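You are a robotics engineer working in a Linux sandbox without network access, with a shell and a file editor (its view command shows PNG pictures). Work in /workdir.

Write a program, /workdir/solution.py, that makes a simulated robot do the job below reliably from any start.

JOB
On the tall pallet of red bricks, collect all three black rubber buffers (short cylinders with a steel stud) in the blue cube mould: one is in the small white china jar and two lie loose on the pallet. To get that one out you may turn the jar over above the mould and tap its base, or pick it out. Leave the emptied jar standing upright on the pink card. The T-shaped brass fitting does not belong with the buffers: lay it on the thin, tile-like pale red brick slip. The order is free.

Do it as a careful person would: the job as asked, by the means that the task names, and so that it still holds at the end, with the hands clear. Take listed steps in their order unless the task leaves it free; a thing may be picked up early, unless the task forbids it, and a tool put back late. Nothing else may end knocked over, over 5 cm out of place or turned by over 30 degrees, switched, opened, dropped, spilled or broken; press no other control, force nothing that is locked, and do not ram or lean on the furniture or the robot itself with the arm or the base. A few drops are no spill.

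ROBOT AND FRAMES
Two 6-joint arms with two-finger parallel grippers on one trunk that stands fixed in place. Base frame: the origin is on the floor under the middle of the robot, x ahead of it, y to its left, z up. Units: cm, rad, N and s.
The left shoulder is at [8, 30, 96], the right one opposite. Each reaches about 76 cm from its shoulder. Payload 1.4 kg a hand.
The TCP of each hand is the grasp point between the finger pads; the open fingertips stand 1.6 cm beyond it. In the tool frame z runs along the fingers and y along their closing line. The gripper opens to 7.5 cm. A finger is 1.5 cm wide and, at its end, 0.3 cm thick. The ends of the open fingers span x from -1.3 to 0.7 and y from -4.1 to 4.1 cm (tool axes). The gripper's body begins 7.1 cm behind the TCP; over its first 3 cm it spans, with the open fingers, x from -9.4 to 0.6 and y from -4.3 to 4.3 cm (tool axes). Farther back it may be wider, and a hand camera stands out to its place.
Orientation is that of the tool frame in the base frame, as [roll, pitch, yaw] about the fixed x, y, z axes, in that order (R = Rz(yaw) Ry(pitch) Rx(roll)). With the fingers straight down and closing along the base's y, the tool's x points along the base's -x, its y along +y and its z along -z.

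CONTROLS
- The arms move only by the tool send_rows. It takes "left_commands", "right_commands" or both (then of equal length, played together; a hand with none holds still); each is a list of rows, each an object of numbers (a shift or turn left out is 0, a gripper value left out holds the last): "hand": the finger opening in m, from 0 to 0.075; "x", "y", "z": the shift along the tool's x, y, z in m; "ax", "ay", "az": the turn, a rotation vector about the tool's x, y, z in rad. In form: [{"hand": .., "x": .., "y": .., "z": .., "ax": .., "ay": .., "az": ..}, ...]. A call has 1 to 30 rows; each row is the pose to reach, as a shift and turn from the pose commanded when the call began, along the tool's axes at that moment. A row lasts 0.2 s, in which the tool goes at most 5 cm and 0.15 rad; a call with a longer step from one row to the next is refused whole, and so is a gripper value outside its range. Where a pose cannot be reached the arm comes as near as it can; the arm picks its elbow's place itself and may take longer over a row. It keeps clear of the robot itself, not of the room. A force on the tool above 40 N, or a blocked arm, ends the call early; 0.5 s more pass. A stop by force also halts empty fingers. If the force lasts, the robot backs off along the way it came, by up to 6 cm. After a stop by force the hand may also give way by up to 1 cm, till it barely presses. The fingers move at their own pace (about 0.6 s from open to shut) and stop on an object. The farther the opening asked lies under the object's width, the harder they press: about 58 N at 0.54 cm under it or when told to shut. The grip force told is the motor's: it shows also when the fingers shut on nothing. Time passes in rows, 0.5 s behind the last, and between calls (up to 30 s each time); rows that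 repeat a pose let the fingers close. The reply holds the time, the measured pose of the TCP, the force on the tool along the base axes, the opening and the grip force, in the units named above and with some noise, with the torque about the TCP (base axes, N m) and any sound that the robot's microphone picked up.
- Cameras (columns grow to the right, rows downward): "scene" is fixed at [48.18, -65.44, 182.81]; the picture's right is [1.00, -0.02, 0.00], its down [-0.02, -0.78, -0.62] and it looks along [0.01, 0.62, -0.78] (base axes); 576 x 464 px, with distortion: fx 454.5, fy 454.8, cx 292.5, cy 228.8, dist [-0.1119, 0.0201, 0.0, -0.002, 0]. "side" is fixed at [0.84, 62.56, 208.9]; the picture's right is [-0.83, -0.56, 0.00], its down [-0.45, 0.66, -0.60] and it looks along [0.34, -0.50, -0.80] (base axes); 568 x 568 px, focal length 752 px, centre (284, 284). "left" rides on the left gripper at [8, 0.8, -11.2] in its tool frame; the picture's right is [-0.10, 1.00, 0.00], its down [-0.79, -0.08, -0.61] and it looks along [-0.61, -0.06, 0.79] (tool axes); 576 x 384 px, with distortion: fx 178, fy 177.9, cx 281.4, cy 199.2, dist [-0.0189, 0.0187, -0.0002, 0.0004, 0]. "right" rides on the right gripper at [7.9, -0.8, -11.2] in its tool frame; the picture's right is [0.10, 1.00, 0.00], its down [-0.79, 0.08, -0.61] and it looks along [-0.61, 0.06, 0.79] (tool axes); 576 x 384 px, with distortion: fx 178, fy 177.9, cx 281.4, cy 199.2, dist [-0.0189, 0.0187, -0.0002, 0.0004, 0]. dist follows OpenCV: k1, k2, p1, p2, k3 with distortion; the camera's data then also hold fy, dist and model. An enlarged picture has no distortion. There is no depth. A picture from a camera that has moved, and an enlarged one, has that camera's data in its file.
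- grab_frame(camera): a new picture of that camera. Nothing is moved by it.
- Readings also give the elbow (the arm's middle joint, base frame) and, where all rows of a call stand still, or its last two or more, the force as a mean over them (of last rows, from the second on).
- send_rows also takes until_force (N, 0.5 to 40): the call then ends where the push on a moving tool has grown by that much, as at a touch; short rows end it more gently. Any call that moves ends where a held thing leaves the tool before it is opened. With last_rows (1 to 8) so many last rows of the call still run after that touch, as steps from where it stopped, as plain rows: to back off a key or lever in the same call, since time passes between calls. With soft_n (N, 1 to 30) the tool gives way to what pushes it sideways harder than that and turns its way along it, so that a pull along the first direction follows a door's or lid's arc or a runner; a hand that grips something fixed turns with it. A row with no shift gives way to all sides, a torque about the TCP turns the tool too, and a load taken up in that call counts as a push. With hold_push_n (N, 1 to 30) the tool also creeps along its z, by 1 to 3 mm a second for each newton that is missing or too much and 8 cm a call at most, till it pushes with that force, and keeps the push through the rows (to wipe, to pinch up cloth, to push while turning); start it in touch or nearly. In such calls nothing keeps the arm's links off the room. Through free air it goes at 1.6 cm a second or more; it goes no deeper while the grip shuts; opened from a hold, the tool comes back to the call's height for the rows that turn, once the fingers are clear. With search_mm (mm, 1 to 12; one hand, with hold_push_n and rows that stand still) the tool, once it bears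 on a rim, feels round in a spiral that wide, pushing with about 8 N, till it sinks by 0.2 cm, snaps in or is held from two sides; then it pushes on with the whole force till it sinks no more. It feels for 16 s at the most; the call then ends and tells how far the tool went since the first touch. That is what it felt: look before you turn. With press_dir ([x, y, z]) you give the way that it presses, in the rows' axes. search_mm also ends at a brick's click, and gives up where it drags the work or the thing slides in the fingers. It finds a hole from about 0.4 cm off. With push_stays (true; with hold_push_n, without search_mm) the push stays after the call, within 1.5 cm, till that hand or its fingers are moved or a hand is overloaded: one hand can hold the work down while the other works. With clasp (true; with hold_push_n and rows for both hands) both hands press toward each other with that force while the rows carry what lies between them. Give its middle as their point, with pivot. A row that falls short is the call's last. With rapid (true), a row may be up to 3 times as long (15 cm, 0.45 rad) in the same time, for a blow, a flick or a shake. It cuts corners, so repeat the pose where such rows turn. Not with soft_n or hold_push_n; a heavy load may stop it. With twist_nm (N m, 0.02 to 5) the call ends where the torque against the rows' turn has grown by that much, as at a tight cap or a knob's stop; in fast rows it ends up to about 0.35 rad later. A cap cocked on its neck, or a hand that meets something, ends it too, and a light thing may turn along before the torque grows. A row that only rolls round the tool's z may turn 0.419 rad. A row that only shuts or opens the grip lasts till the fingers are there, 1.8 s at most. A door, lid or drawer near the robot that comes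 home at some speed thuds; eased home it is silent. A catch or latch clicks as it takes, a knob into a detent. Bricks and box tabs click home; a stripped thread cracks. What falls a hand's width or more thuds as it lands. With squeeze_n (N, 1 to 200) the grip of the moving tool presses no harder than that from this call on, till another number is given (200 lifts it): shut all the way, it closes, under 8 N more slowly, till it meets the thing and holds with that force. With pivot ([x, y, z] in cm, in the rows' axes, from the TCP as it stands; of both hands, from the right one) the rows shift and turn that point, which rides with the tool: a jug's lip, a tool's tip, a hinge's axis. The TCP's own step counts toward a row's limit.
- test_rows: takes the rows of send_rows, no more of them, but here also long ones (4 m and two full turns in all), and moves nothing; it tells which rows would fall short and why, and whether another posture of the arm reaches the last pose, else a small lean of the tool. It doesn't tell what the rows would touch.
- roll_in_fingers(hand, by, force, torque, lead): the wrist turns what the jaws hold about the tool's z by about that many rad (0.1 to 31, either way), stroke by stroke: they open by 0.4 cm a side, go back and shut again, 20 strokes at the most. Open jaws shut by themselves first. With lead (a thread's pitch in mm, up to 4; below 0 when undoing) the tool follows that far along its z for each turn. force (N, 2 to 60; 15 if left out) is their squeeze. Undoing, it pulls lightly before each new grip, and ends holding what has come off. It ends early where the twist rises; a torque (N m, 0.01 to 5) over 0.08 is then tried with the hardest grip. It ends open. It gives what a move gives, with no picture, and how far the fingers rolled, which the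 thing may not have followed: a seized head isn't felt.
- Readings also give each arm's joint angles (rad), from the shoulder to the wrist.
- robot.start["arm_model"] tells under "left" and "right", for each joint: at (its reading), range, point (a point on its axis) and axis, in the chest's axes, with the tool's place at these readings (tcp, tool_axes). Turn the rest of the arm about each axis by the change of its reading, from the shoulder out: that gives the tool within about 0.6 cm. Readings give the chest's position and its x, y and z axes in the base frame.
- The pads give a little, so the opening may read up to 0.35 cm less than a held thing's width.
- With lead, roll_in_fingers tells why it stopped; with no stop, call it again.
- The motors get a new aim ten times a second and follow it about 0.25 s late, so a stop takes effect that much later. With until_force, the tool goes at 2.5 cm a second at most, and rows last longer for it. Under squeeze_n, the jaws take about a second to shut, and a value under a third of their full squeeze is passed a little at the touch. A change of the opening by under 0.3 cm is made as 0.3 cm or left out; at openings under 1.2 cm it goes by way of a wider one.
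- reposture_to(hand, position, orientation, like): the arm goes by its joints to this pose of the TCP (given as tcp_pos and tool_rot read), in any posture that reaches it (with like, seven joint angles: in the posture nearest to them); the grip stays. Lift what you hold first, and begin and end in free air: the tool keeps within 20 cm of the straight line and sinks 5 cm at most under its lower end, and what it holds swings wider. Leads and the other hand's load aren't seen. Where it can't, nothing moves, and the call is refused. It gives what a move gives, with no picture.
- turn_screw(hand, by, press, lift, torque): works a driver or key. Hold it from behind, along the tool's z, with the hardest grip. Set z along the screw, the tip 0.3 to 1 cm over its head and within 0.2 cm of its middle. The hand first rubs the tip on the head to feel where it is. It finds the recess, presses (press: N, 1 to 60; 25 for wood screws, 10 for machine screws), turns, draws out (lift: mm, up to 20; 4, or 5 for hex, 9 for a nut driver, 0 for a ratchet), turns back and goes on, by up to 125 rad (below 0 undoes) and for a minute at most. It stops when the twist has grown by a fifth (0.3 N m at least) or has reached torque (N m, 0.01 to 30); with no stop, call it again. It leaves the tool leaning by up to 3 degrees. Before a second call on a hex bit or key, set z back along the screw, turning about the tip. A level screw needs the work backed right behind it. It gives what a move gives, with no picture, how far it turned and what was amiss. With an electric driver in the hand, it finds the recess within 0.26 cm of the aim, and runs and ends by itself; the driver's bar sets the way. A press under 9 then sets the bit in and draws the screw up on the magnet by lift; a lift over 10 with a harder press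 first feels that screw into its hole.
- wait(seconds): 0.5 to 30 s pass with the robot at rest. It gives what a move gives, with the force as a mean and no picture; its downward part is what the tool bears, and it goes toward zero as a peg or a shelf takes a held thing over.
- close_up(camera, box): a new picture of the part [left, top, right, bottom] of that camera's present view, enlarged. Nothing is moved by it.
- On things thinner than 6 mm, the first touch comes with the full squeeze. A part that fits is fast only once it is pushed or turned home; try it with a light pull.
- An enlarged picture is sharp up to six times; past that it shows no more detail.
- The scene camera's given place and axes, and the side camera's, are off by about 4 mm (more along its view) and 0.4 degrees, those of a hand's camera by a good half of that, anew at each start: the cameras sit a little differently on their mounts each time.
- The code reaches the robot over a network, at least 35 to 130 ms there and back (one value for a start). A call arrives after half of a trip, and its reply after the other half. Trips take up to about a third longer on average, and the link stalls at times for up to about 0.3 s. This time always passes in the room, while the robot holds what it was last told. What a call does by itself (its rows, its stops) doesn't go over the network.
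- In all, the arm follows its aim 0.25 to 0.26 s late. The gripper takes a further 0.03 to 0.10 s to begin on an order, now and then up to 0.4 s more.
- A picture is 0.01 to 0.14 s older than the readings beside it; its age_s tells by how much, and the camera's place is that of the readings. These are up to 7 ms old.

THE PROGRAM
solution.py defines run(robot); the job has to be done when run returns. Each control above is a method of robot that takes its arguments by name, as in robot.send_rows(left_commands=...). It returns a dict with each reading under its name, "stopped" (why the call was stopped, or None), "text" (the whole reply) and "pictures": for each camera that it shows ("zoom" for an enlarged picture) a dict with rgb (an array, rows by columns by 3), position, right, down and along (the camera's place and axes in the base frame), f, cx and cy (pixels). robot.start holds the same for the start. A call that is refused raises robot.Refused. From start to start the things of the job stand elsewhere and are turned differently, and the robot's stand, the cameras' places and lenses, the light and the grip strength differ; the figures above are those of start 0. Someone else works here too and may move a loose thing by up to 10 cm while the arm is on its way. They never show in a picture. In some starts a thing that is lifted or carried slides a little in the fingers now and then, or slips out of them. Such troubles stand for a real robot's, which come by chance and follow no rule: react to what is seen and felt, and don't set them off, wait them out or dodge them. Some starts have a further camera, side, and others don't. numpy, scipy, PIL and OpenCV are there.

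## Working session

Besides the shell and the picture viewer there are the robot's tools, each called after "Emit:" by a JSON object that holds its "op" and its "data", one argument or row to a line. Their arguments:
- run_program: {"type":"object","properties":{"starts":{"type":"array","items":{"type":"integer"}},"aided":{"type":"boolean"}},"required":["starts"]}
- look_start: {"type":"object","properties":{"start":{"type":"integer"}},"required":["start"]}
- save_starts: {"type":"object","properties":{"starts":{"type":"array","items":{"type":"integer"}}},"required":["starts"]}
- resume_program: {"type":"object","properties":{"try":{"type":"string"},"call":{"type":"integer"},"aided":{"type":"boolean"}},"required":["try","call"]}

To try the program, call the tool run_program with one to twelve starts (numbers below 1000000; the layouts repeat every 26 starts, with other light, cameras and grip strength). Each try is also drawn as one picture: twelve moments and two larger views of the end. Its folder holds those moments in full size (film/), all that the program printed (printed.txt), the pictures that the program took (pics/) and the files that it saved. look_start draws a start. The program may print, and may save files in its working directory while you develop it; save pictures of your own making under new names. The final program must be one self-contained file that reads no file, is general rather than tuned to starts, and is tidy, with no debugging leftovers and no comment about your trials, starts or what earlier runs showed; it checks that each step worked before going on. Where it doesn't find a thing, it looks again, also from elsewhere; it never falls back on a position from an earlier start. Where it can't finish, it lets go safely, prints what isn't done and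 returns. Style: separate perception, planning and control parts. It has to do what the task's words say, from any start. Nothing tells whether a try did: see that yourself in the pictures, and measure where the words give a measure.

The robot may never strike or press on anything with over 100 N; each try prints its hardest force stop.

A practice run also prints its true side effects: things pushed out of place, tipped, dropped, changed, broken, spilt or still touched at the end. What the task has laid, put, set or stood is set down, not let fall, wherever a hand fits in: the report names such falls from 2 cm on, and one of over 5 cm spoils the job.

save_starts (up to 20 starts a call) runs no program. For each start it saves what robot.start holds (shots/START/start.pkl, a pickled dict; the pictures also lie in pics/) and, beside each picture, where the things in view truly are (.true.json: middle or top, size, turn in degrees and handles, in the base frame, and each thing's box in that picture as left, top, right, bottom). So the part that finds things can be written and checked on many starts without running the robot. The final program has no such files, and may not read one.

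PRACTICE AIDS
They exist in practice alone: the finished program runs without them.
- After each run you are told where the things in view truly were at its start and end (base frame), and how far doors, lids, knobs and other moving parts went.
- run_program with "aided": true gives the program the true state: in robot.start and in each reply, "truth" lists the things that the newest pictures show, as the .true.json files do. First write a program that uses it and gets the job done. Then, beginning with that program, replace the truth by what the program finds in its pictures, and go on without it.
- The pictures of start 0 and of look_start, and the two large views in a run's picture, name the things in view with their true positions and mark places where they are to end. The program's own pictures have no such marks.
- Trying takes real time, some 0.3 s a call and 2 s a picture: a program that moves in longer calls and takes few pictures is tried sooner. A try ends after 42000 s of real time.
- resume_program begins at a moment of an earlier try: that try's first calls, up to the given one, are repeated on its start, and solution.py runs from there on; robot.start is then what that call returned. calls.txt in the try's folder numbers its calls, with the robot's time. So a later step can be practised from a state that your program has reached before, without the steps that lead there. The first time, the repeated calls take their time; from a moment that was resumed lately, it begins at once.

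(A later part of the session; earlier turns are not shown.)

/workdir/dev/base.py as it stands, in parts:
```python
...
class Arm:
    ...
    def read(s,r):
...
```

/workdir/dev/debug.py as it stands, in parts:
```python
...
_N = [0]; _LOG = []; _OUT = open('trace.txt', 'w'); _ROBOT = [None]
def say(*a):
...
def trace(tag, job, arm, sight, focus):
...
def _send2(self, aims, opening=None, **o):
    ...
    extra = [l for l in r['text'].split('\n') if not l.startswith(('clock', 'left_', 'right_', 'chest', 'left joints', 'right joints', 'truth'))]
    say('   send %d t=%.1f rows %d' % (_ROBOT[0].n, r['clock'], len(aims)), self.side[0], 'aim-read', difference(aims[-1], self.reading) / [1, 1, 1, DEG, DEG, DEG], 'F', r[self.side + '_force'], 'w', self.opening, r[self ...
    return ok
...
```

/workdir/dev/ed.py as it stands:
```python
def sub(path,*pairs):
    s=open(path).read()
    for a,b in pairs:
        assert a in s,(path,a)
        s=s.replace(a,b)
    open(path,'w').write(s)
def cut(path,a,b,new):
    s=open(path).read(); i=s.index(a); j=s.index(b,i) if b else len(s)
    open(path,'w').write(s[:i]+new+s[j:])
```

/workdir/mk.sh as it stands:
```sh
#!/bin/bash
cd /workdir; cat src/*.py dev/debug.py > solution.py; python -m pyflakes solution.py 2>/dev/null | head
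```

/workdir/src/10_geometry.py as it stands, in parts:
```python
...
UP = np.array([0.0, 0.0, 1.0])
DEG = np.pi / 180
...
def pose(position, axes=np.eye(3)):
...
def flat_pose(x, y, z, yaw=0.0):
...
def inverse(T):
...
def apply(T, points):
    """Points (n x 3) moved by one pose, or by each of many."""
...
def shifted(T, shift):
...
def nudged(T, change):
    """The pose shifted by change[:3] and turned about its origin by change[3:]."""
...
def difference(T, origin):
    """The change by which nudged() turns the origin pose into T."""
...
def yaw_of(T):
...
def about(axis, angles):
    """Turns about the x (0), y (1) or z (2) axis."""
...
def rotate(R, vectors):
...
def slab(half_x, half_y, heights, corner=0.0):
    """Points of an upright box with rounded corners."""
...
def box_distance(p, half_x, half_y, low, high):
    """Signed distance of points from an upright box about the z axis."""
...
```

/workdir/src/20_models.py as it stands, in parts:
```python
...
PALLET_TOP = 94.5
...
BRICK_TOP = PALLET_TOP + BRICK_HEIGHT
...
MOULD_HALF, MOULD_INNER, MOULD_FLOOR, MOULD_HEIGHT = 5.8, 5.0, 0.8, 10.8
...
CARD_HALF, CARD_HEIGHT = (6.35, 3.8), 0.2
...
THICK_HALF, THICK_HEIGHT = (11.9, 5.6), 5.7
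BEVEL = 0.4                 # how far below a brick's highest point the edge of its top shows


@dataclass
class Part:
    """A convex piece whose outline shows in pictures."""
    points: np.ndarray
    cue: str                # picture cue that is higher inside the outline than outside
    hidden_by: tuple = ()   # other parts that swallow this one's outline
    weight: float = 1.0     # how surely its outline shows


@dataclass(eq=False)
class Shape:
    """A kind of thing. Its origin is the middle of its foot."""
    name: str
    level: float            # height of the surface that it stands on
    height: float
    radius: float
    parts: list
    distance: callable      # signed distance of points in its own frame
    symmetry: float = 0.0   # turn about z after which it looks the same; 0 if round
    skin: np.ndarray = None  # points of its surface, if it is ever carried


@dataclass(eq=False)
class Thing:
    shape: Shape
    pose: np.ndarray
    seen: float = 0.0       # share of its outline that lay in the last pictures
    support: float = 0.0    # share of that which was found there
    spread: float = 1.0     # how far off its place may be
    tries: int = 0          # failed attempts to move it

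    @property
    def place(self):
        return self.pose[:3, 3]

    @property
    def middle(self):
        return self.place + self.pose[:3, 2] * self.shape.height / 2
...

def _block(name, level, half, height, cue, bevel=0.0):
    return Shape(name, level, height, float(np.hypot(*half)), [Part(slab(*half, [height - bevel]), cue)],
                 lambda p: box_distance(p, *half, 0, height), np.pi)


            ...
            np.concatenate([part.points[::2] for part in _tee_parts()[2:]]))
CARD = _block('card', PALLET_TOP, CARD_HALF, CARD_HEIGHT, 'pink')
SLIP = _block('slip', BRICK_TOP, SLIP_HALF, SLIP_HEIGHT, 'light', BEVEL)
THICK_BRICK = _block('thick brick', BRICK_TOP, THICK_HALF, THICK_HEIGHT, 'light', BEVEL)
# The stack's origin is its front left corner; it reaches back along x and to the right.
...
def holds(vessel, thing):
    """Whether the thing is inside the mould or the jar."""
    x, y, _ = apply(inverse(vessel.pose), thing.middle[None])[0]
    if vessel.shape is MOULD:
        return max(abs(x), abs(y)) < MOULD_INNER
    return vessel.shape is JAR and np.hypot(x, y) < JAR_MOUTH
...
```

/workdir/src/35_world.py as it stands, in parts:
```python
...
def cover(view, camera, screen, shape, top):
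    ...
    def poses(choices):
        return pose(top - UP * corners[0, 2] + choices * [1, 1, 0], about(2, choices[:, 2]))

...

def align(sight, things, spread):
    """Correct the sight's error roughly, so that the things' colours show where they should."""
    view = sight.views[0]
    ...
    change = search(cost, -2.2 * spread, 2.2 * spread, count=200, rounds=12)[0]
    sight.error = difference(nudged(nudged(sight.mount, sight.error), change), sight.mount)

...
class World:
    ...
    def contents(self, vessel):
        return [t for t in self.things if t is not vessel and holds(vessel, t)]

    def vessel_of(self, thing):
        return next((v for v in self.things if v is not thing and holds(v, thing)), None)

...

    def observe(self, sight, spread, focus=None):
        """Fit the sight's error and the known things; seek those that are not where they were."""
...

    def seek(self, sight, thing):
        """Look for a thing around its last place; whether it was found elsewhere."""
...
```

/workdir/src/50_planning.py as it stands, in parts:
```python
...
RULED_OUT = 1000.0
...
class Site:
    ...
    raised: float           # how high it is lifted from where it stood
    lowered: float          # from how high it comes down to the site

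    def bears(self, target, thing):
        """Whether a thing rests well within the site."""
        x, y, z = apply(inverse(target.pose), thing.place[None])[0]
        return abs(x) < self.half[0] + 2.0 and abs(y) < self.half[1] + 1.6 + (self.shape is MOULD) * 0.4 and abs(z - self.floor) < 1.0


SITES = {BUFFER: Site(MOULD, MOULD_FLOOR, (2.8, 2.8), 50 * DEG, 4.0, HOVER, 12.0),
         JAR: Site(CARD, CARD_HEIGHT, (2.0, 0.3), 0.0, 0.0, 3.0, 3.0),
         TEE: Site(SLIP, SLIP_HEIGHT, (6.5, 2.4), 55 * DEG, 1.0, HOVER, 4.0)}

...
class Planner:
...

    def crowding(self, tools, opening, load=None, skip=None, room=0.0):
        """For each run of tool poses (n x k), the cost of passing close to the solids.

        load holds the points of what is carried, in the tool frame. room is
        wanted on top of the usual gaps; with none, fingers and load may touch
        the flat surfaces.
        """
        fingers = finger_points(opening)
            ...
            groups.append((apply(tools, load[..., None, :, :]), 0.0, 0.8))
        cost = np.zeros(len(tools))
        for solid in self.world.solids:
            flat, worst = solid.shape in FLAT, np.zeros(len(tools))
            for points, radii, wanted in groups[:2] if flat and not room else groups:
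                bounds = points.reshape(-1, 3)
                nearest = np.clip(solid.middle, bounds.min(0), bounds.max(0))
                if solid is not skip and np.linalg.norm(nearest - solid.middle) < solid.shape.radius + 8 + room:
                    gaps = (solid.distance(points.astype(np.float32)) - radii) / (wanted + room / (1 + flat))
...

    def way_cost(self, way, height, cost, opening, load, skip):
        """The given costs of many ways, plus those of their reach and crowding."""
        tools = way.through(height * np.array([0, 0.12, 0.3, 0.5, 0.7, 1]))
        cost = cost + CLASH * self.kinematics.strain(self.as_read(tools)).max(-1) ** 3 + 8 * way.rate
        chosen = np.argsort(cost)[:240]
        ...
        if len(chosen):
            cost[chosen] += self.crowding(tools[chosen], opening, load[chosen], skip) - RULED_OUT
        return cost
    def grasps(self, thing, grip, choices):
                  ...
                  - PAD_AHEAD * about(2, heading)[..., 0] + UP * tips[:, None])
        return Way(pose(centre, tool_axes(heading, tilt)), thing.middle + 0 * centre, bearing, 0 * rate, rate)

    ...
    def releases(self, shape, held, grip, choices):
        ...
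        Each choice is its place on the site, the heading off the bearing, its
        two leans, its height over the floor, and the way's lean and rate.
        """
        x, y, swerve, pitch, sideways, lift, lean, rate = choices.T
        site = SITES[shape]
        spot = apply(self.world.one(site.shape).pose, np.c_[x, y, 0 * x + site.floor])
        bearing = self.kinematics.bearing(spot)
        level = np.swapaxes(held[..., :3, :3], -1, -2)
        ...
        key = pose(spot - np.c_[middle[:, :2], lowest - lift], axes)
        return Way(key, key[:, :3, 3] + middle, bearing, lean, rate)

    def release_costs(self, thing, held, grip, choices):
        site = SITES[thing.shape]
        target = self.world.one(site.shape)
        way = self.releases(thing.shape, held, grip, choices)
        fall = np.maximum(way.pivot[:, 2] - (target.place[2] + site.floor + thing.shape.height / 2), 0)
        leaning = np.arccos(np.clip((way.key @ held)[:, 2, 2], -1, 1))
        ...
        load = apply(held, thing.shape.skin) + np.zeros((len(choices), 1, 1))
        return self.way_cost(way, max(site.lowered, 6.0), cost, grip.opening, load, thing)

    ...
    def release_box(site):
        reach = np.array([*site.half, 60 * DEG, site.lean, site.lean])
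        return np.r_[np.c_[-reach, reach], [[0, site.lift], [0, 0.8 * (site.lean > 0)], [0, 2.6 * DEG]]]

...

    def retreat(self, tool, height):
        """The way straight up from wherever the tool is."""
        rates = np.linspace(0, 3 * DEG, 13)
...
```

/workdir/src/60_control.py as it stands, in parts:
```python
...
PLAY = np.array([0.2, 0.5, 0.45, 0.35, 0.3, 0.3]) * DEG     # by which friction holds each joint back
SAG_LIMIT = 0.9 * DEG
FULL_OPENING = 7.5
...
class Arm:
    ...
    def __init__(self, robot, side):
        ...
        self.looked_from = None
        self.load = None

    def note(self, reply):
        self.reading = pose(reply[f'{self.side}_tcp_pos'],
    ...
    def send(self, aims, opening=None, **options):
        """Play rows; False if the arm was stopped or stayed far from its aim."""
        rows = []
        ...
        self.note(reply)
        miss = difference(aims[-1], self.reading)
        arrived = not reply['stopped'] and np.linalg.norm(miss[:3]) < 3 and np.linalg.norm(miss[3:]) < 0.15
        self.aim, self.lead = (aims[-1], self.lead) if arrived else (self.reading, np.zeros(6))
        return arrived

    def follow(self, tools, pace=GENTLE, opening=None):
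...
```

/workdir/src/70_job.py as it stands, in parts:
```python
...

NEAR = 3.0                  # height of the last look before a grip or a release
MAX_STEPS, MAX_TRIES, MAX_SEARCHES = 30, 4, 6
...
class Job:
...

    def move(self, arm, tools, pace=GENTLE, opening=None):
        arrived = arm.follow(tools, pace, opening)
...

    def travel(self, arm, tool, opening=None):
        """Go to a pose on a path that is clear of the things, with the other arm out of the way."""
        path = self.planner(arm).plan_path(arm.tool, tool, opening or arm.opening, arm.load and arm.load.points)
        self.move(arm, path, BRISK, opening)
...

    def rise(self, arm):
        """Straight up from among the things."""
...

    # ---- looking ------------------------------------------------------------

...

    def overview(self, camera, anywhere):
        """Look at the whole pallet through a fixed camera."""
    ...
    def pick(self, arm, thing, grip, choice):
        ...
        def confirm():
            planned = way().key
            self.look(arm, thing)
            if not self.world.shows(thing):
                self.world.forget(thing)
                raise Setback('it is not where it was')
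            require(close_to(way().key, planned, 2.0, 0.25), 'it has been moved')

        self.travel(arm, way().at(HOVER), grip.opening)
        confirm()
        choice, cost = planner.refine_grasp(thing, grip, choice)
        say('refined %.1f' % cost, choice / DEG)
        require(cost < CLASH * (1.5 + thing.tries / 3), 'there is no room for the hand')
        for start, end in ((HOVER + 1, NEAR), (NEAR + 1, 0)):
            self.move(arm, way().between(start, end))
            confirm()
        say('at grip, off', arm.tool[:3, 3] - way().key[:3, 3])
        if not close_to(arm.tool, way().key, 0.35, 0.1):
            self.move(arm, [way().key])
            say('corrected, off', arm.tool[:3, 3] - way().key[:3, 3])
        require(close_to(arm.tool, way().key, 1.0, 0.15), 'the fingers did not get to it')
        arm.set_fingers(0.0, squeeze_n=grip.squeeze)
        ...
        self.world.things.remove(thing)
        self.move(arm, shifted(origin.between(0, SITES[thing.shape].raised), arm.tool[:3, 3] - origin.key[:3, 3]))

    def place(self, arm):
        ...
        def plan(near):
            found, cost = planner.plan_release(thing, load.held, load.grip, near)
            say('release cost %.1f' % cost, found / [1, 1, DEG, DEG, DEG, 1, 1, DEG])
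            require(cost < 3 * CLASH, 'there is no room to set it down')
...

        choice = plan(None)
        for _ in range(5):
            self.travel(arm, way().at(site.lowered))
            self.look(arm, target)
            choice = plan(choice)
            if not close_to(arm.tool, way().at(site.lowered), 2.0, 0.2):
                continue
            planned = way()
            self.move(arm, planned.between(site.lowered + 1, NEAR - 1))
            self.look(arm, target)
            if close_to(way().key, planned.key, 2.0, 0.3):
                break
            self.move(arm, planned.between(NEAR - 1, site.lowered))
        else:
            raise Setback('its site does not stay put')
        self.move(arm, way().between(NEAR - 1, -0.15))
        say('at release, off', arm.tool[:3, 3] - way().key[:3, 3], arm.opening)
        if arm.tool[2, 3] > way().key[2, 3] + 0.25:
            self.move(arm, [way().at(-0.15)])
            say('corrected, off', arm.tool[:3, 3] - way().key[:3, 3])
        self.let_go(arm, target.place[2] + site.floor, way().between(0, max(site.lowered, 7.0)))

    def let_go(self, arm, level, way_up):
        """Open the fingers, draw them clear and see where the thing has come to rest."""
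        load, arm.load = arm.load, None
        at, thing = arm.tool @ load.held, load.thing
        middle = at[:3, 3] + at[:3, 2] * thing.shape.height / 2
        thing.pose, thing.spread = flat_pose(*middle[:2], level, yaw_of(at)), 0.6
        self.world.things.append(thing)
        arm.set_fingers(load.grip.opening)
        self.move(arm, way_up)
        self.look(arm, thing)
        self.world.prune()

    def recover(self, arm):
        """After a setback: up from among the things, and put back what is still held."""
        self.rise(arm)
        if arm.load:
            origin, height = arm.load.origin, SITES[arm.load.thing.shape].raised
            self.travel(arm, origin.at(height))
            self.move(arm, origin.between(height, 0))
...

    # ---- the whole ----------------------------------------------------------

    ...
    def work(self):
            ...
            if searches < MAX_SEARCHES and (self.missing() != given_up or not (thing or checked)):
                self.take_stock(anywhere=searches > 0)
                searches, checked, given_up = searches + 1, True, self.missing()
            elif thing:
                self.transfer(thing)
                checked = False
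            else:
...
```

```bash
cd /workdir && cat > /tmp/e1.py <<'E'
exec(open('/workdir/dev/ed.py').read())
# ---- models
sub('src/20_models.py',
("""def _block(name, level, half, height, cue, bevel=0.0):
    return Shape(name, level, height, float(np.hypot(*half)), [Part(slab(*half, [height - bevel]), cue)],
                 lambda p: box_distance(p, *half, 0, height), np.pi)
""","""def _block(name, level, half, height, parts):
    return Shape(name, level, height, float(np.hypot(*half)), parts,
                 lambda p: box_distance(p, *half, 0, height), np.pi)


def _pale_brick(name, half, height):
    body = np.r_[slab(*half, [BEVEL, height - BEVEL]), slab(*np.subtract(half, BEVEL), [0, height])]
    return _block(name, BRICK_TOP, half, height,
                  [Part(slab(*half, [height - BEVEL]), 'light'), Part(body, 'pale', weight=0.4)])
"""),
("CARD = _block('card', PALLET_TOP, CARD_HALF, CARD_HEIGHT, 'pink')","CARD = _block('card', PALLET_TOP, CARD_HALF, CARD_HEIGHT, [Part(slab(*CARD_HALF, [CARD_HEIGHT]), 'pink')])"),
("SLIP = _block('slip', BRICK_TOP, SLIP_HALF, SLIP_HEIGHT, 'light', BEVEL)","SLIP = _pale_brick('slip', SLIP_HALF, SLIP_HEIGHT)"),
("THICK_BRICK = _block('thick brick', BRICK_TOP, THICK_HALF, THICK_HEIGHT, 'light', BEVEL)","THICK_BRICK = _pale_brick('thick brick', THICK_HALF, THICK_HEIGHT)"),
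("BEVEL = 0.4                 # how far below a brick's highest point the edge of its top shows","BEVEL = 0.35                # of a brick's edges"),
("""    x, y, _ = apply(inverse(vessel.pose), thing.middle[None])[0]
    if vessel.shape is MOULD:
""","""    if thing.shape not in (BUFFER, TEE):
        return False
    x, y, _ = apply(inverse(vessel.pose), thing.middle[None])[0]
    if vessel.shape is MOULD:
"""))
# ---- world
sub('src/35_world.py',
("pose(top - UP * corners[0, 2] + choices * [1, 1, 0], about(2, choices[:, 2]))","pose(np.r_[top[:2], shape.level] + choices * [1, 1, 0], about(2, choices[:, 2]))"),
("def align(sight, things, spread):\n    \"\"\"Correct the sight's error roughly, so that the things' colours show where they should.\"\"\"",
 "def rough_error(sight, things, spread):\n    \"\"\"The error of the sight with which the things' colours show where they should.\"\"\""),
("    sight.error = difference(nudged(nudged(sight.mount, sight.error), change), sight.mount)","    return difference(nudged(nudged(sight.mount, sight.error), change), sight.mount)"),
("[t for t in self.things if t is not vessel and holds(vessel, t)]","[t for t in self.things if holds(vessel, t)]"),
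("next((v for v in self.things if v is not thing and holds(v, thing)), None)","next((v for v in self.things if holds(v, thing)), None)"))
cut('src/35_world.py','    def observe(','    def seek(','''    def fitted(self, sight, error, spread):
        """Copies of the sight and the things, fitted to each other from a first guess of the error."""
        sight, things = replace(sight, error=error), [replace(t) for t in self.things]
        fit_outlines(sight, things, [on_level(t.spread, t.shape) for t in things], spread,
                     obstacles=things + self.solids[len(things):])
        return sight, things

    def observe(self, sight, spread, focus=None):
        """Fit the sight's error and the known things; seek those that are not where they were."""
        def agreement(fit):
            return sum(t.seen * (t.support - 0.4) for t in fit[1])

        guess = sight.error
        for again in (True, False):
            fit = self.fitted(sight, guess, spread)
            if again and spread[0] > 0.4 and agreement(fit) < 0.4 * sum(t.seen for t in fit[1]):
                rough = rough_error(sight, self.things, spread)
                other = self.fitted(sight, rough, spread)
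                if agreement(other) > agreement(fit):
                    fit, guess = other, rough
            sight.error = fit[0].error
            for thing, found in zip(self.things, fit[1]):
                thing.seen, thing.support = found.seen, found.support
                if found.support > 0.5:
                    thing.pose = found.pose
            doubtful = [t for t in self.things if t.seen > (0.25 if t is focus else 0.5) and t.support < 0.7]
            if not (again and any([self.seek(sight, thing) for thing in doubtful])):
                break
        for thing in self.things:
            if thing.seen > 0.5 and thing.support > MIN_SUPPORT:
                thing.spread = 0.15

''')
# ---- planning
cut('src/50_planning.py','@dataclass\nclass Way','@dataclass(eq=False)\nclass Grip','''@dataclass
class Way:
    """A key pose of the tool and the way up from it. The fields may hold many ways.

    For each cm that it rises, the pivot moves aside by drift, and the tool tilts
    outward about it, along the bearing, by rate.
    """
    key: np.ndarray
    pivot: np.ndarray
    bearing: np.ndarray
    drift: np.ndarray
    rate: np.ndarray

    def through(self, heights):
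        heights = np.asarray(heights, float)
        swing = about(2, self.bearing)[..., None, :, :]
        tilt = swing @ about(1, -self.rate[..., None] * heights) @ np.swapaxes(swing, -1, -2)
        rise = (UP + self.drift)[..., None, :] * heights[:, None]
        pivot, key = self.pivot[..., None, :], self.key[..., None, :, :]
        return pose(pivot + rise + rotate(tilt, key[..., :3, 3] - pivot), tilt @ key[..., :3, :3])

    def at(self, height):
        return self.through([height])[0]

    def between(self, start, end):
        return self.through(np.linspace(start, end, int(abs(end - start)) + 2))

    def up_from(self, tool, height):
        """Poses that lead up to a height alongside this way, from a pose that is near it."""
        tools = self.between(min(tool[2, 3] - self.key[2, 3], height), height)
        return shifted(tools[1:], tool[:3, 3] - tools[0, :3, 3])

    def select(self, index):
        return Way(*(values[index, ...] for values in vars(self).values()))


''')
sub('src/50_planning.py',
("""    lowered: float          # from how high it comes down to the site
""","""    lowered: float          # from how high it comes down to the site
    mouth: float = np.inf   # how high above the floor it has to pass through the site's middle
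"""),
("SITES = {BUFFER: Site(MOULD, MOULD_FLOOR, (2.8, 2.8), 50 * DEG, 4.0, HOVER, 12.0),","SITES = {BUFFER: Site(MOULD, MOULD_FLOOR, (2.8, 2.8), 50 * DEG, 4.8, HOVER, 12.0, MOULD_HEIGHT - MOULD_FLOOR),"),
("TEE: Site(SLIP, SLIP_HEIGHT, (6.5, 2.4), 55 * DEG, 1.0, HOVER, 4.0)}","TEE: Site(SLIP, SLIP_HEIGHT, (5.8, 2.2), 55 * DEG, 1.0, HOVER, 5.0)}"),
("""        return abs(x) < self.half[0] + 2.0 and abs(y) < self.half[1] + 1.6 + (self.shape is MOULD) * 0.4 and abs(z - self.floor) < 1.0
""","""        return abs(x) < self.half[0] + 2.2 and abs(y) < self.half[1] + 2.2 and abs(z - self.floor) < 1.0
"""),
("def crowding(self, tools, opening, load=None, skip=None, room=0.0):","def crowding(self, tools, opening, load=None, skip=None, room=0.0, landing=False):"),
("""        load holds the points of what is carried, in the tool frame. room is
        wanted on top of the usual gaps; with none, fingers and load may touch
        the flat surfaces.
""","""        load holds the points of what is carried, in the tool frame. room is
        wanted on top of the usual gaps, for each of the k poses. In a landing,
        fingers and load may touch the flat surfaces.
"""),
("groups[:2] if flat and not room else groups:","groups[:2] if flat and landing else groups:"),
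("< solid.shape.radius + 8 + room:","< solid.shape.radius + 10:"),
("        cost = np.zeros(len(tools))\n        for solid","        cost, room = np.zeros(len(tools)), np.reshape(room, (-1, 1))\n        for solid"),
("""    def way_cost(self, way, height, cost, opening, load, skip):
        \"\"\"The given costs of many ways, plus those of their reach and crowding.\"\"\"
        tools = way.through(height * np.array([0, 0.12, 0.3, 0.5, 0.7, 1]))
""","""    def way_cost(self, way, height, cost, opening, load, skip, flare=0.0):
        \"\"\"The given costs of many ways, plus those of reach and crowding; flare is room wanted higher up.\"\"\"
        shares = np.array([0, 0.12, 0.3, 0.5, 0.7, 1])
        tools = way.through(height * shares)
"""),
("self.crowding(tools[chosen], opening, load[chosen], skip) - RULED_OUT","self.crowding(tools[chosen], opening, load[chosen], skip, flare * ramp(shares, 0.1, 0.6), True) - RULED_OUT"),
("thing.middle + 0 * centre, bearing, 0 * rate, rate)","thing.middle + 0 * centre, bearing, 0 * centre, rate)"),
("""        its two leans""","""        its two leans""") if False else ("two leans, its height over the floor, and the way's lean and rate.","two leans, its height over the floor, and the way's retreat and rate."),
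("x, y, swerve, pitch, sideways, lift, lean, rate = choices.T","x, y, swerve, pitch, sideways, lift, retreat, rate = choices.T"),
("""        spot = apply(self.world.one(site.shape).pose, np.c_[x, y, 0 * x + site.floor])
""","""        target = self.world.one(site.shape)
        spot = apply(target.pose, np.c_[x, y, 0 * x + site.floor])
"""),
("""        return Way(key, key[:, :3, 3] + middle, bearing, lean, rate)
""","""        drift = ((target.place - spot) * [1, 1, 0] / (site.mouth - lift[:, None])
                 - retreat[:, None] * about(2, bearing)[..., 0])
        return Way(key, key[:, :3, 3] + middle, bearing, drift, rate)
"""),
("return self.way_cost(way, max(site.lowered, 6.0), cost, grip.opening, load, thing)","return self.way_cost(way, max(site.lowered, 6.0), cost, grip.opening, load, thing, flare=1.2)"),
("[[0, site.lift], [0, 0.8 * (site.lean > 0)], [0, 2.6 * DEG]]]","[[0, site.lift], [-0.1, 0.7] if site.lean else [0, 0], [0, 2.6 * DEG]]]"),
)
cut('src/50_planning.py','\n    def retreat(',None,'\n\n')
# ---- control
sub('src/60_control.py',
("SAG_LIMIT = 0.9 * DEG","SAG_LIMIT = 1.3 * DEG"),
("Play rows; False if the arm was stopped or stayed far from its aim.","Play rows; False if the call was cut short."),
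("""        miss = difference(aims[-1], self.reading)
        arrived = not reply['stopped'] and np.linalg.norm(miss[:3]) < 3 and np.linalg.norm(miss[3:]) < 0.15
        self.aim, self.lead = (aims[-1], self.lead) if arrived else (self.reading, np.zeros(6))
        return arrived
""","""        played = not reply['stopped'] and 'out of reach' not in reply['text']
        self.aim, self.lead = (aims[-1], self.lead) if played else (self.reading, np.zeros(6))
        return played
"""),
("        self.load = None\n","        self.load = None\n        self.way = None             # by which the hand has come down among the things\n"))
# ---- job
cut('src/70_job.py','    def move(','    def travel(','''    def follow(self, arm, tools, pace=GENTLE, opening=None):
        """Move through poses and check that the load has come along."""
        played = arm.follow(tools, pace, opening)
        if arm.load and not played:
            arm.pause()
        if arm.load and not arm.load.grip.is_on(arm.opening):
            load, arm.load = arm.load, None
            self.world.note_fall(load.thing, (arm.tool @ load.held)[:3, 3])
            say('LOST', load.thing.shape.name, arm.tool[:3, 3], arm.opening)
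            raise Setback('it slipped out of the fingers')
        require(played, 'the arm was stopped on its way')

    def move(self, arm, tools, pace=GENTLE, opening=None):
        """Through free air, urging the arm on where friction or its load keeps it short."""
        self.follow(arm, tools, pace, opening)
        for _ in range(2):
            if not close_to(arm.tool, tools[-1], 1.0, 0.1):
                self.follow(arm, tools[-1:])
        require(close_to(arm.tool, tools[-1], 2.5, 0.2), 'the arm did not get there')

    def descend(self, arm, way, start, end, slack=1.8):
        """Down a way, which counts as blocked if the hand stays further off than the slack."""
        arm.way = way
        self.follow(arm, way.between(start, end))
        require(close_to(arm.tool, way.at(end), slack, 0.12), 'something is in the way')

    def rise(self, arm, height):
        """Up again by the way that the hand came down."""
        if arm.way:
            self.move(arm, arm.way.up_from(arm.tool, height))
            arm.way = None

''')
cut('src/70_job.py','    def rise(self, arm):','    # ---- looking','')
sub('src/70_job.py',
("""        \"\"\"Go to a pose on a path that is clear of the things, with the other arm out of the way.\"\"\"
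""","""        \"\"\"Go to a pose on a path that is clear of the things.\"\"\"
"""),
("""    def overview(self, camera, anywhere):""","""    def look_for(self, arm, thing):
        """Look at a thing, and again from further back if it does not show; whether it does."""
        self.look(arm, thing)
        if not self.world.shows(thing):
            back = -4.5 * about(2, heading_of(arm.tool))[:, 0]
            self.travel(arm, shifted(arm.tool, back + UP * 1.5))
            self.look(arm, thing)
        return self.world.shows(thing)

    def overview(self, camera, anywhere):"""),
("""        for start, end in ((HOVER + 1, NEAR), (NEAR + 1, 0)):
            self.move(arm, way().between(start, end))
""","""        for start, end in ((HOVER, NEAR), (NEAR, 0)):
            self.descend(arm, way(), start, end)
"""),
("""        if not close_to(arm.tool, way().key, 0.35, 0.1):
            self.move(arm, [way().key])
            say('corrected, off', arm.tool[:3, 3] - way().key[:3, 3])
""","""        for within in (0.35, 0.5):
            if not close_to(arm.tool, way().key, within, 0.1):
                self.follow(arm, [way().key])
                say('corrected, off', arm.tool[:3, 3] - way().key[:3, 3])
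"""),
("""        self.move(arm, shifted(origin.between(0, SITES[thing.shape].raised), arm.tool[:3, 3] - origin.key[:3, 3]))
""","""        self.rise(arm, SITES[thing.shape].raised)
"""))
cut('src/70_job.py','        choice = plan(None)\n','    # ---- the whole','''        choice = plan(None)
        for _ in range(4):
            above = way().at(site.lowered)
            self.travel(arm, above)
            require(self.look_for(arm, target), 'its site does not show')
            choice = plan(choice)
            if close_to(above, way().at(site.lowered), 2.0, 0.2):
                break
        else:
            raise Setback('its site does not stay put')
        self.descend(arm, way(), site.lowered, LAST_LOOK, slack=max(1.8, site.lowered / 4))
        self.look(arm, target)
        require(close_to(way().key, arm.way.key, 2.0, 0.3), 'its site has been moved')
        arm.way = way()
        self.follow(arm, way().between(LAST_LOOK, -0.15))
        say('at release, off', arm.tool[:3, 3] - way().key[:3, 3], arm.opening)
        if arm.tool[2, 3] > way().key[2, 3] + 0.3:
            self.follow(arm, [way().at(-0.15)])
            say('corrected, off', arm.tool[:3, 3] - way().key[:3, 3])
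        self.let_go(arm, target.place[2] + site.floor, max(site.lowered, 7.0))

    def put_back(self, arm):
        """Set the load down again where it was taken."""
        load = arm.load
        height = SITES[load.thing.shape].raised
        self.travel(arm, load.origin.at(height))
        self.look(arm)
        arm.way = load.origin
        self.follow(arm, load.origin.between(height, 0))
        self.let_go(arm, load.thing.place[2], HOVER)

    def let_go(self, arm, level, height):
        """Open the fingers, draw them up clear and see where the thing has come to rest."""
        load, arm.load = arm.load, None
        at, thing = arm.tool @ load.held, load.thing
        middle = at[:3, 3] + at[:3, 2] * thing.shape.height / 2
        thing.pose, thing.spread = flat_pose(*middle[:2], level, yaw_of(at)), 0.6
        self.world.things.append(thing)
        arm.set_fingers(load.grip.opening)
        self.rise(arm, height)
        self.look(arm, thing)
        self.world.prune()

    def attempt(self, step, *arguments):
        """Whether a step went through."""
        try:
            step(*arguments)
            return True
        except Setback as setback:
            print(f'{step.__name__}: {setback}')
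            say('SETBACK', step.__name__, setback)
            return False

    def transfer(self, thing):
        """Move a thing to its site. Whatever goes wrong, the hand ends empty and above the things."""
        arm, grip, choice = self.choose(thing)
        self.give_way_to(arm)
        self.attempt(self.pick, arm, thing, grip, choice)
        for step in (self.place, self.place, self.place, self.put_back, self.put_back):
            if arm.load:
                site = SITES[thing.shape]
                self.attempt(self.rise, arm, max(site.raised, site.lowered))
            if arm.load:
                self.attempt(step, arm)
        if arm.load:
            self.let_go(arm, thing.place[2], HOVER)
        self.rise(arm, HOVER + 3)
        require(thing in self.world.things and self.is_done(thing), f'the {thing.shape.name} is not in its place')

''')
sub('src/70_job.py',
("NEAR = 3.0                  # height of the last look before a grip or a release","NEAR, LAST_LOOK = 3.0, 2.0      # heights of the looks close above a grip and a release"),
("""                self.take_stock(anywhere=searches > 0)
""","""                self.attempt(self.take_stock, searches > 0)
"""),
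("""                self.transfer(thing)
""","""                thing.tries += not self.attempt(self.transfer, thing)
"""))
E
python /tmp/e1.py && ./mk.sh && sed -n '/def transfer/,$p' src/70_job.py
```

```text
  File "/tmp/e1.py", line 205
    ("""    def overview(self, camera, anywhere):""","""    def look_for(self, arm, thing):
                                                     ^^^^^^^^^^^^^^^^^^^^^^^^^^^^^^^^^^^^^^
SyntaxError: invalid syntax. Perhaps you forgot a comma?
```

```bash
cd /workdir && cat dev/d1.py
```

```text
exec(open('/workdir/dev/lib.py').read())
ims=[];cam=sys.argv[1]
for n in map(int,sys.argv[2:]):
    st=start_of(n); T=true_things(start_truth(n)); pic=st['pictures'][cam]
    v=View(pic,white_balance(pic['rgb'])); s=Sight([v],v.camera); t0=time.time()
    W=World(); W.discover(s); W.map_stack(s); W.discover(s); out=[]
    for f in W.things:
        d=min([np.linalg.norm(f.place-t.place) for t in T if t.shape is f.shape]+[99])
        out.append('%s%s %.2f'%('' if d<2.5 or f.shape is THICK_BRICK else '!!',f.shape.name[:4],f.support))
    print(n,'%.0fs'%(time.time()-t0),'  '.join(out),'LACK',[x.name for x in W.lacking() if x is not BUFFER or len(W.all(BUFFER))<2])
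    im=draw(s,v,W.things)
    if W.stack:
        P=apply(W.stack.pose,np.array([[22,0,11.2],[0,0,11.2],[0,-45,11.2],[0,0,11.2],[0,0,0]]))
        cv2.polylines(im,[v.project(P)[0].astype(np.int32)],False,(0,255,0),1)
    ims.append(im)
mont(ims[:9],3,'v/a.png',sys.argv[2:])
```

```bash
cd /workdir && python - <<'E'
s=open('/tmp/e1.py').read()
s=s.replace('''        """Look at a thing, and again from further back if it does not show; whether it does."""
        self.look(arm, thing)''','''        \\"\\"\\"Look at a thing, and again from further back if it does not show; whether it does.\\"\\"\\"
        self.look(arm, thing)''')
open('/tmp/e1.py','w').write(s)
E
cp -r src /tmp/src_008 && python /tmp/e1.py && ./mk.sh && (python dev/d1.py scene $(seq 0 12) > /tmp/o1 & python dev/d1.py scene $(seq 13 25) > /tmp/o2; wait; cat /tmp/o1 /tmp/o2)
```

```text
0 1s moul 0.80  jar 0.98  slip 0.92  thic 0.86  card 1.00  tee 0.96  buff 0.95  buff 0.82 LACK []
1 1s moul 0.87  jar 0.92  slip 0.97  thic 0.77  card 1.00  tee 0.96  buff 0.93  buff 0.92 LACK []
2 1s moul 0.90  slip 0.98  thic 0.85  card 0.73  tee 0.77  buff 0.93 LACK ['jar', 'buffer']
3 2s moul 0.94  jar 0.95  slip 0.99  thic 0.84  card 1.00  tee 0.89  buff 0.93  buff 0.92 LACK []
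4 1s moul 0.95  jar 0.88  slip 0.99  thic 0.74  card 1.00  tee 0.92  buff 0.94  buff 0.93 LACK []
5 1s moul 0.64  slip 0.99  thic 0.72  card 0.73  tee 0.96  buff 0.97  buff 0.86 LACK ['jar']
6 1s moul 0.74  slip 0.99  thic 0.84  card 1.00  tee 0.98  buff 0.94  buff 0.92  !!buff 0.67 LACK ['jar']
7 1s moul 0.94  jar 0.75  slip 0.99  thic 0.86  card 1.00  tee 0.90  buff 0.95  buff 0.93 LACK []
8 1s moul 0.50  slip 0.96  thic 0.85  card 0.70  tee 0.98  buff 0.98  buff 0.95 LACK ['jar']
9 1s moul 0.77  jar 0.89  slip 0.99  thic 0.80  card 1.00  tee 0.92  buff 0.90  buff 0.90 LACK []
10 1s moul 0.88  slip 0.97  thic 0.86  card 1.00  tee 0.98  buff 0.95  buff 0.94 LACK ['jar']
11 1s moul 0.86  slip 0.82  thic 0.77  card 0.86  tee 0.96  buff 0.94  buff 0.93 LACK ['jar']
12 1s moul 0.96  jar 1.00  slip 0.98  thic 0.78  card 1.00  tee 0.95  buff 0.96  buff 0.95 LACK []
13 1s moul 0.83  slip 0.98  thic 0.83  card 0.86  tee 0.93  buff 0.94  buff 0.91 LACK ['jar']
14 2s moul 0.74  slip 0.99  thic 0.78  card 0.68  tee 1.00  buff 0.98  buff 0.94 LACK ['jar']
15 1s moul 0.92  slip 0.98  thic 0.81  card 0.77  tee 0.87  buff 0.95  buff 0.76 LACK ['jar']
16 1s moul 0.93  jar 0.87  slip 0.96  thic 0.81  card 1.00  tee 0.97  buff 0.93  buff 0.89 LACK []
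17 1s moul 0.97  jar 0.84  slip 1.00  thic 0.76  card 0.79  tee 0.96  buff 0.93  buff 0.88 LACK []
18 1s moul 0.66  slip 0.81  thic 0.75  card 1.00 LACK ['jar', 'tee', 'buffer']
19 1s moul 0.82  jar 0.99  slip 0.95  thic 0.84  card 1.00  tee 0.98  buff 0.95  buff 0.92 LACK []
20 1s slip 0.99  thic 0.69  buff 0.93 LACK ['mould', 'jar', 'card', 'tee', 'buffer']
21 1s slip 0.99  thic 0.69  card 0.74  tee 0.98  buff 0.94  buff 0.94 LACK ['mould', 'jar']
22 2s moul 0.62  thic 0.72  card 0.98  buff 0.97  buff 0.95 LACK ['jar', 'slip', 'tee']
23 1s moul 0.65  slip 0.98  thic 0.84  card 0.90  tee 0.96  buff 0.95  buff 0.94 LACK ['jar']
24 1s moul 0.81  jar 0.99  thic 0.89  card 1.00  tee 0.94  buff 0.97  buff 0.95  slip 0.98 LACK []
25 1s moul 0.67  jar 0.89  slip 0.99  thic 0.81  card 1.00  tee 0.99  buff 0.95  buff 0.95 LACK []
```

```bash
cd /workdir && cat >> dev/debug.py <<'E'
_observe = World.observe
def _observe2(self, sight, spread, focus=None):
    _LOG.append(('state', {}, dict(n=_N[0] + 1, things=[(t.shape.name, t.pose, t.spread, t is focus) for t in self.things], stack=self.stack and self.stack.pose,
                 error=sight.error, spread=spread, mount=sight.mount, screens=[cv2.imencode('.png', np.minimum(v.screen, 250).astype(np.uint8))[1] for v in sight.views])))
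    return _observe(self, sight, spread, focus)
World.observe = _observe2
E
./mk.sh; cat > dev/sm.py <<'E'
# short summary of runs: sm.py 009
import sys,glob,re
for d in sorted(glob.glob('/workdir/runs/%s_start*'%sys.argv[1])):
    T=open(d+'/trace.txt').read().split('\n') if glob.glob(d+'/trace.txt') else []
    t=[float(x) for x in re.findall(r' t=([\d.]+)','\n'.join(T))]
    print('==',d.split('/')[-1],'t',t[-1:] ,open(d+'/printed.txt').read().strip().replace('\n',' | ')[:600])
    out=[]
    for l in T:
        if l.startswith('choose'): w=l.split(); out.append('%s/%s%s c%s'%(w[1][:3],l.split('] ')[1][0],l.split('] ')[1].split()[1],l.split('cost ')[1].split()[0]))
        elif l.startswith('release cost'): out.append('r'+l.split()[2])
        elif l.startswith(('SETBACK','LOST')): out.append('<<'+l+'>>')
        elif l.startswith('lacking'): out.append('STOCK'+l[8:])
        elif 'NOT ARRIVED' in l: out.append('<<'+l.split('NOT ARRIVED')[1].strip()[:90]+'>>')
    print('  ',' '.join(out))
E
```

```text
(no output)
```

Emit:
{"op": "run_program", "data": {
  "starts": [24,9,1,18,20,21],
  "aided": true
}}

```text
start 24: the program ran to its end; ended at 380 s after 195 calls; force stops 0; side effects: none; picture: runs/009_start24/film.png
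truly, at the start (base frame, cm): rubber buffer middle [66.3, -9.6, 97.7], turned 130.0 degrees; empty cube mould middle [56.2, 1.5, 99.9], turned 130.0 degrees; rubber buffer middle [41.6, 18.0, 96.9], turned 130.0 degrees; rubber buffer middle [49.4, 21.3, 96.9], turned 130.0 degrees; sugar bowl middle [66.3, -9.6, 97.7], turned 130.0 degrees; index card middle [74.7, -19.5, 94.6], turned 130.0 degrees; brass tee middle [47.7, 11.3, 95.5], turned 130.0 degrees; brick slip middle [76.1, 9.8, 106.6], turned -168.0 degrees; facing brick middle [65.7, 21.4, 100.0], turned -140.0 degrees; facing brick middle [69.7, 16.1, 100.0], turned -140.0 degrees
truly, at the end (base frame, cm): rubber buffer middle [58.7, 1.7, 97.7], turned 153.0 degrees; empty cube mould middle [56.2, 1.5, 99.9], turned 130.0 degrees; rubber buffer middle [56.6, -1.7, 97.7], turned 86.0 degrees; rubber buffer middle [56.5, 5.6, 98.9], turned 68.0 degrees; sugar bowl middle [62.9, -11.6, 97.7], turned 165.0 degrees; index card middle [74.7, -19.5, 94.6], turned 130.0 degrees; brass tee middle [71.0, 7.4, 108.5], turned -149.0 degrees; brick slip middle [76.1, 9.8, 106.6], turned -168.0 degrees; facing brick middle [65.7, 21.4, 100.0], turned -140.0 degrees
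place: there is no room to set it down
place: there is no room to set it down
place: there is no room to set it down
transfer: the jar is not in its place
place: there is no room to set it down
place: there is no room to set it down
place: there is no room to set it down
put_back: the arm was stopped on its way
transfer: the jar is not in its place
place: there is no room to set it down
place: there is no room to set it down
place: there is no room to set it down
transfer: the jar is not in its place
place: there is no room to set it down
place: there is no room to set it down
place: there is no room to set it down
transfer: the jar is not in its place
transfer: no hand gets at it
transfer: no hand gets at it
transfer: no hand gets at it
transfer: no hand gets at it
Not done: jar not in its place, tee not in its place

start 9: the program ran to its end; ended at 256 s after 130 calls; force stops 0; side effects: none; picture: runs/009_start9/film.png
truly, at the start (base frame, cm): rubber buffer middle [52.2, -13.7, 97.7], turned 93.0 degrees; empty cube mould middle [50.9, 1.3, 99.9], turned 93.0 degrees; rubber buffer middle [50.3, 25.4, 96.9], turned 5.0 degrees; rubber buffer middle [68.3, 19.1, 96.9], turned 29.0 degrees; sugar bowl middle [52.2, -13.7, 97.7], turned 93.0 degrees; index card middle [50.4, -31.0, 94.6], turned 88.0 degrees; brass tee middle [53.4, 13.2, 95.5], turned -147.0 degrees; brick slip middle [71.7, -4.2, 106.6], turned 155.0 degrees; facing brick middle [72.2, -28.3, 100.0], turned -177.0 degrees; facing brick middle [71.8, -21.8, 100.1], turned -177.0 degrees; facing brick middle [72.8, -34.9, 100.1], turned -177.0 degrees
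truly, at the end (base frame, cm): rubber buffer middle [53.9, 4.2, 97.7], turned 94.0 degrees; empty cube mould middle [51.0, 1.2, 99.9], turned 93.0 degrees; rubber buffer middle [53.8, -0.9, 97.7], turned -3.0 degrees; rubber buffer middle [48.4, -1.0, 97.7], turned 35.0 degrees; sugar bowl middle [50.4, -31.0, 98.0], turned 58.0 degrees; index card middle [50.4, -31.0, 94.6], turned 88.0 degrees; brass tee middle [66.9, -2.7, 108.5], turned -102.0 degrees; brick slip middle [71.7, -4.2, 106.6], turned 155.0 degrees; facing brick middle [72.1, -21.2, 108.5], turned -175.0 degrees; facing brick middle [72.2, -28.3, 100.0], turned -177.0 degrees; facing brick middle [72.8, -34.9, 100.1], turned -177.0 degrees; facing brick middle [72.8, -41.4, 100.1], turned -177.0 degrees
Done.

start 1: the program ran to its end; ended at 278 s after 147 calls; force stops 0; side effects: none; picture: runs/009_start1/film.png
truly, at the start (base frame, cm): rubber buffer middle [52.1, -16.8, 97.7], turned 86.0 degrees; empty cube mould middle [51.9, -0.6, 99.9], turned -18.0 degrees; rubber buffer middle [59.1, 22.4, 96.9], turned -83.0 degrees; rubber buffer middle [73.0, 19.3, 96.9], turned -92.0 degrees; sugar bowl middle [52.1, -16.8, 97.7], turned 86.0 degrees; index card middle [49.9, -32.0, 94.6], turned 130.0 degrees; brass tee middle [49.9, 11.4, 95.5], turned 166.0 degrees; brick slip middle [72.7, -9.7, 106.6], turned 148.0 degrees; facing brick middle [70.3, -33.7, 100.0], turned 176.0 degrees; facing brick middle [70.7, -27.2, 100.1], turned 176.0 degrees; facing brick middle [70.1, -40.3, 100.1], turned 176.0 degrees; facing brick middle [71.4, -20.5, 100.1], turned 176.0 degrees; facing brick middle [69.4, -46.8, 100.1], turned 176.0 degrees
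truly, at the end (base frame, cm): rubber buffer middle [55.7, 0.6, 97.7], turned 82.0 degrees; empty cube mould middle [52.4, -1.1, 99.9], turned -20.0 degrees; rubber buffer middle [53.7, -4.1, 97.7], turned -111.0 degrees; rubber buffer middle [51.7, -0.1, 97.7], turned -97.0 degrees; sugar bowl middle [49.7, -32.1, 98.0], turned 61.0 degrees; index card middle [49.9, -32.0, 94.6], turned 130.0 degrees; brass tee middle [67.4, -8.0, 108.5], turned 158.0 degrees; brick slip middle [72.7, -9.7, 106.6], turned 148.0 degrees; facing brick middle [71.0, -26.6, 108.5], turned 178.0 degrees; facing brick middle [70.3, -33.7, 100.0], turned 176.0 degrees; facing brick middle [70.1, -40.3, 100.1], turned 176.0 degrees; facing brick middle [69.4, -46.8, 100.1], turned 176.0 degrees; facing brick middle [70.7, -27.2, 100.1], turned 176.0 degrees; facing brick middle [69.2, -53.5, 100.1], turned 176.0 degrees; facing brick middle [71.4, -20.5, 100.1], turned 176.0 degrees
pick: something is in the way
transfer: the tee is not in its place
Done.

start 18: the program ran to its end; ended at 212 s after 109 calls; force stops 0; side effects: none; picture: runs/009_start18/film.png
truly, at the start (base frame, cm): rubber buffer middle [46.8, -19.5, 97.7], turned 96.0 degrees; empty cube mould middle [44.9, 0.2, 99.9], turned 6.0 degrees; rubber buffer middle [38.9, 18.5, 96.9], turned -115.0 degrees; rubber buffer middle [59.9, 20.8, 96.9], turned 84.0 degrees; sugar bowl middle [46.8, -19.5, 97.7], turned 96.0 degrees; index card middle [50.5, -35.1, 94.6], turned -85.0 degrees; brass tee middle [41.7, 9.5, 95.5], turned -80.0 degrees; brick slip middle [65.8, -9.0, 106.6], turned 158.0 degrees; facing brick middle [63.8, 6.4, 100.0], turned -174.0 degrees; facing brick middle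 [66.8, -26.5, 100.1], turned -174.0 degrees; facing brick middle [67.5, -33.0, 100.0], turned -174.0 degrees; facing brick middle [66.4, -19.9, 100.1], turned -174.0 degrees; facing brick middle [65.5, -13.3, 100.1], turned -174.0 degrees; facing brick middle [64.1, -0.2, 100.0], turned -174.0 degrees; facing brick middle [68.5, -39.6, 100.1], turned -174.0 degrees; facing brick middle [67.1, -25.9, 108.5], turned -172.0 degrees
truly, at the end (base frame, cm): rubber buffer middle [46.8, -19.5, 97.7], turned 96.0 degrees; empty cube mould middle [44.9, 0.2, 99.9], turned 6.0 degrees; rubber buffer middle [48.0, -1.6, 97.7], turned -106.0 degrees; rubber buffer middle [42.5, -2.4, 97.7], turned 90.0 degrees; sugar bowl middle [46.8, -19.5, 97.7], turned 96.0 degrees; index card middle [50.5, -35.1, 94.6], turned -85.0 degrees; brass tee middle [62.4, -8.3, 108.5], turned 9.0 degrees; brick slip middle [65.8, -9.0, 106.6], turned 158.0 degrees; facing brick middle [67.1, -25.9, 108.5], turned -172.0 degrees; facing brick middle [66.8, -26.5, 100.1], turned -174.0 degrees; facing brick middle [67.5, -33.0, 100.0], turned -174.0 degrees; facing brick middle [66.4, -19.9, 100.1], turned -174.0 degrees; facing brick middle [68.5, -39.6, 100.1], turned -174.0 degrees; facing brick middle [68.9, -46.1, 100.1], turned -174.0 degrees; facing brick middle [65.5, -13.3, 100.1], turned -174.0 degrees; facing brick middle [63.8, 6.4, 100.0], turned -174.0 degrees
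Not done: jar not found, tee not found, buffer not found

start 20: the program ran to its end; ended at 290 s after 137 calls; force stops 0; side effects: brass tee tipped; picture: runs/009_start20/film.png
truly, at the start (base frame, cm): rubber buffer middle [42.4, -10.1, 97.7], turned 91.0 degrees; empty cube mould middle [41.6, 4.9, 99.9], turned 91.0 degrees; rubber buffer middle [38.3, 25.2, 96.9], turned -131.0 degrees; rubber buffer middle [47.1, 22.8, 96.9], turned 180.0 degrees; sugar bowl middle [42.4, -10.1, 97.7], turned 91.0 degrees; index card middle [41.2, -26.4, 94.6], turned 80.0 degrees; brass tee middle [42.9, 14.8, 95.5], turned 41.0 degrees; brick slip middle [62.2, -1.2, 106.6], turned 153.0 degrees; facing brick middle [61.5, 14.4, 100.0], turned -179.0 degrees; facing brick middle [61.3, 7.7, 100.0], turned -179.0 degrees; facing brick middle [62.6, -45.1, 100.1], turned -179.0 degrees; facing brick middle [62.2, -38.4, 100.1], turned -179.0 degrees; facing brick middle [62.7, -51.6, 100.1], turned -179.0 degrees; facing brick middle [62.4, -31.9, 100.1], turned -179.0 degrees; facing brick middle [62.9, -58.3, 100.1], turned -179.0 degrees; facing brick middle [61.8, 1.2, 100.1], turned -179.0 degrees
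truly, at the end (base frame, cm): rubber buffer middle [44.4, 5.7, 97.7], turned 63.0 degrees; empty cube mould middle [41.8, 4.0, 99.9], turned 92.0 degrees; rubber buffer middle [41.5, 1.6, 97.7], turned -131.0 degrees; rubber buffer middle [40.0, 6.3, 97.7], turned 160.0 degrees; sugar bowl middle [41.2, -26.4, 98.0], turned 67.0 degrees; index card middle [41.2, -26.4, 94.6], turned 80.0 degrees; brass tee middle [42.7, 15.2, 96.2], turned 44.0 degrees; brick slip middle [62.2, -1.2, 106.6], turned 153.0 degrees; facing brick middle [62.4, -31.9, 100.1], turned -179.0 degrees; facing brick middle [62.2, -38.4, 100.1], turned -179.0 degrees; facing brick middle [62.1, -18.2, 108.5], turned -177.0 degrees; facing brick middle [62.0, -25.2, 100.0], turned -179.0 degrees; facing brick middle [62.6, -45.1, 100.1], turned -179.0 degrees; facing brick middle [61.8, -18.7, 100.1], turned -179.0 degrees; facing brick middle [61.5, 14.4, 100.0], turned -179.0 degrees; facing brick middle [62.7, -51.6, 100.1], turned -179.0 degrees
pick: it slipped out of the fingers
transfer: the tee is not in its place
Not done: tee not found

start 21: the program ran to its end; ended at 274 s after 136 calls; force stops 0; side effects: none; picture: runs/009_start21/film.png
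truly, at the start (base frame, cm): rubber buffer middle [47.3, -6.9, 97.7], turned 90.0 degrees; empty cube mould middle [46.3, 12.9, 99.9], turned -1.0 degrees; rubber buffer middle [50.5, 29.8, 96.9], turned 24.0 degrees; rubber buffer middle [66.2, 31.0, 96.9], turned -170.0 degrees; sugar bowl middle [47.3, -6.9, 97.7], turned 90.0 degrees; index card middle [46.3, -31.8, 94.6], turned -7.0 degrees; brass tee middle [43.3, 23.8, 95.5], turned 172.0 degrees; brick slip middle [67.3, 1.5, 106.6], turned 151.0 degrees; facing brick middle [66.4, -22.6, 100.0], turned 179.0 degrees; facing brick middle [66.7, -29.2, 100.1], turned 179.0 degrees; facing brick middle [66.4, -16.0, 100.1], turned 179.0 degrees; facing brick middle [66.3, -35.8, 100.1], turned 179.0 degrees; facing brick middle [67.0, 17.0, 100.0], turned 180.0 degrees; facing brick middle [66.7, -9.4, 100.1], turned 180.0 degrees; facing brick middle [66.6, 10.4, 100.0], turned 180.0 degrees; facing brick middle [66.5, -42.4, 100.1], turned 179.0 degrees
truly, at the end (base frame, cm): rubber buffer middle [49.1, 10.6, 97.7], turned 130.0 degrees; empty cube mould middle [46.4, 12.8, 99.9], turned -1.0 degrees; rubber buffer middle [49.2, 15.2, 97.7], turned 33.0 degrees; rubber buffer middle [44.2, 13.0, 97.7], turned -170.0 degrees; sugar bowl middle [46.3, -31.9, 98.0], turned 45.0 degrees; index card middle [46.3, -31.8, 94.6], turned -7.0 degrees; brass tee middle [62.2, 4.2, 108.7], turned -118.0 degrees; brick slip middle [67.3, 1.5, 106.6], turned 151.0 degrees; facing brick middle [66.3, -35.8, 100.1], turned 179.0 degrees; facing brick middle [66.7, -29.2, 100.1], turned 179.0 degrees; facing brick middle [66.5, -42.4, 100.1], turned 179.0 degrees; facing brick middle [66.4, -22.6, 100.0],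 turned 179.0 degrees; facing brick middle [66.3, -49.0, 100.1], turned 179.0 degrees; facing brick middle [66.7, -15.5, 108.5], turned -179.0 degrees; facing brick middle [66.4, -16.0, 100.1], turned 179.0 degrees; facing brick middle [67.0, 17.0, 100.0], turned 180.0 degrees
Done.
```

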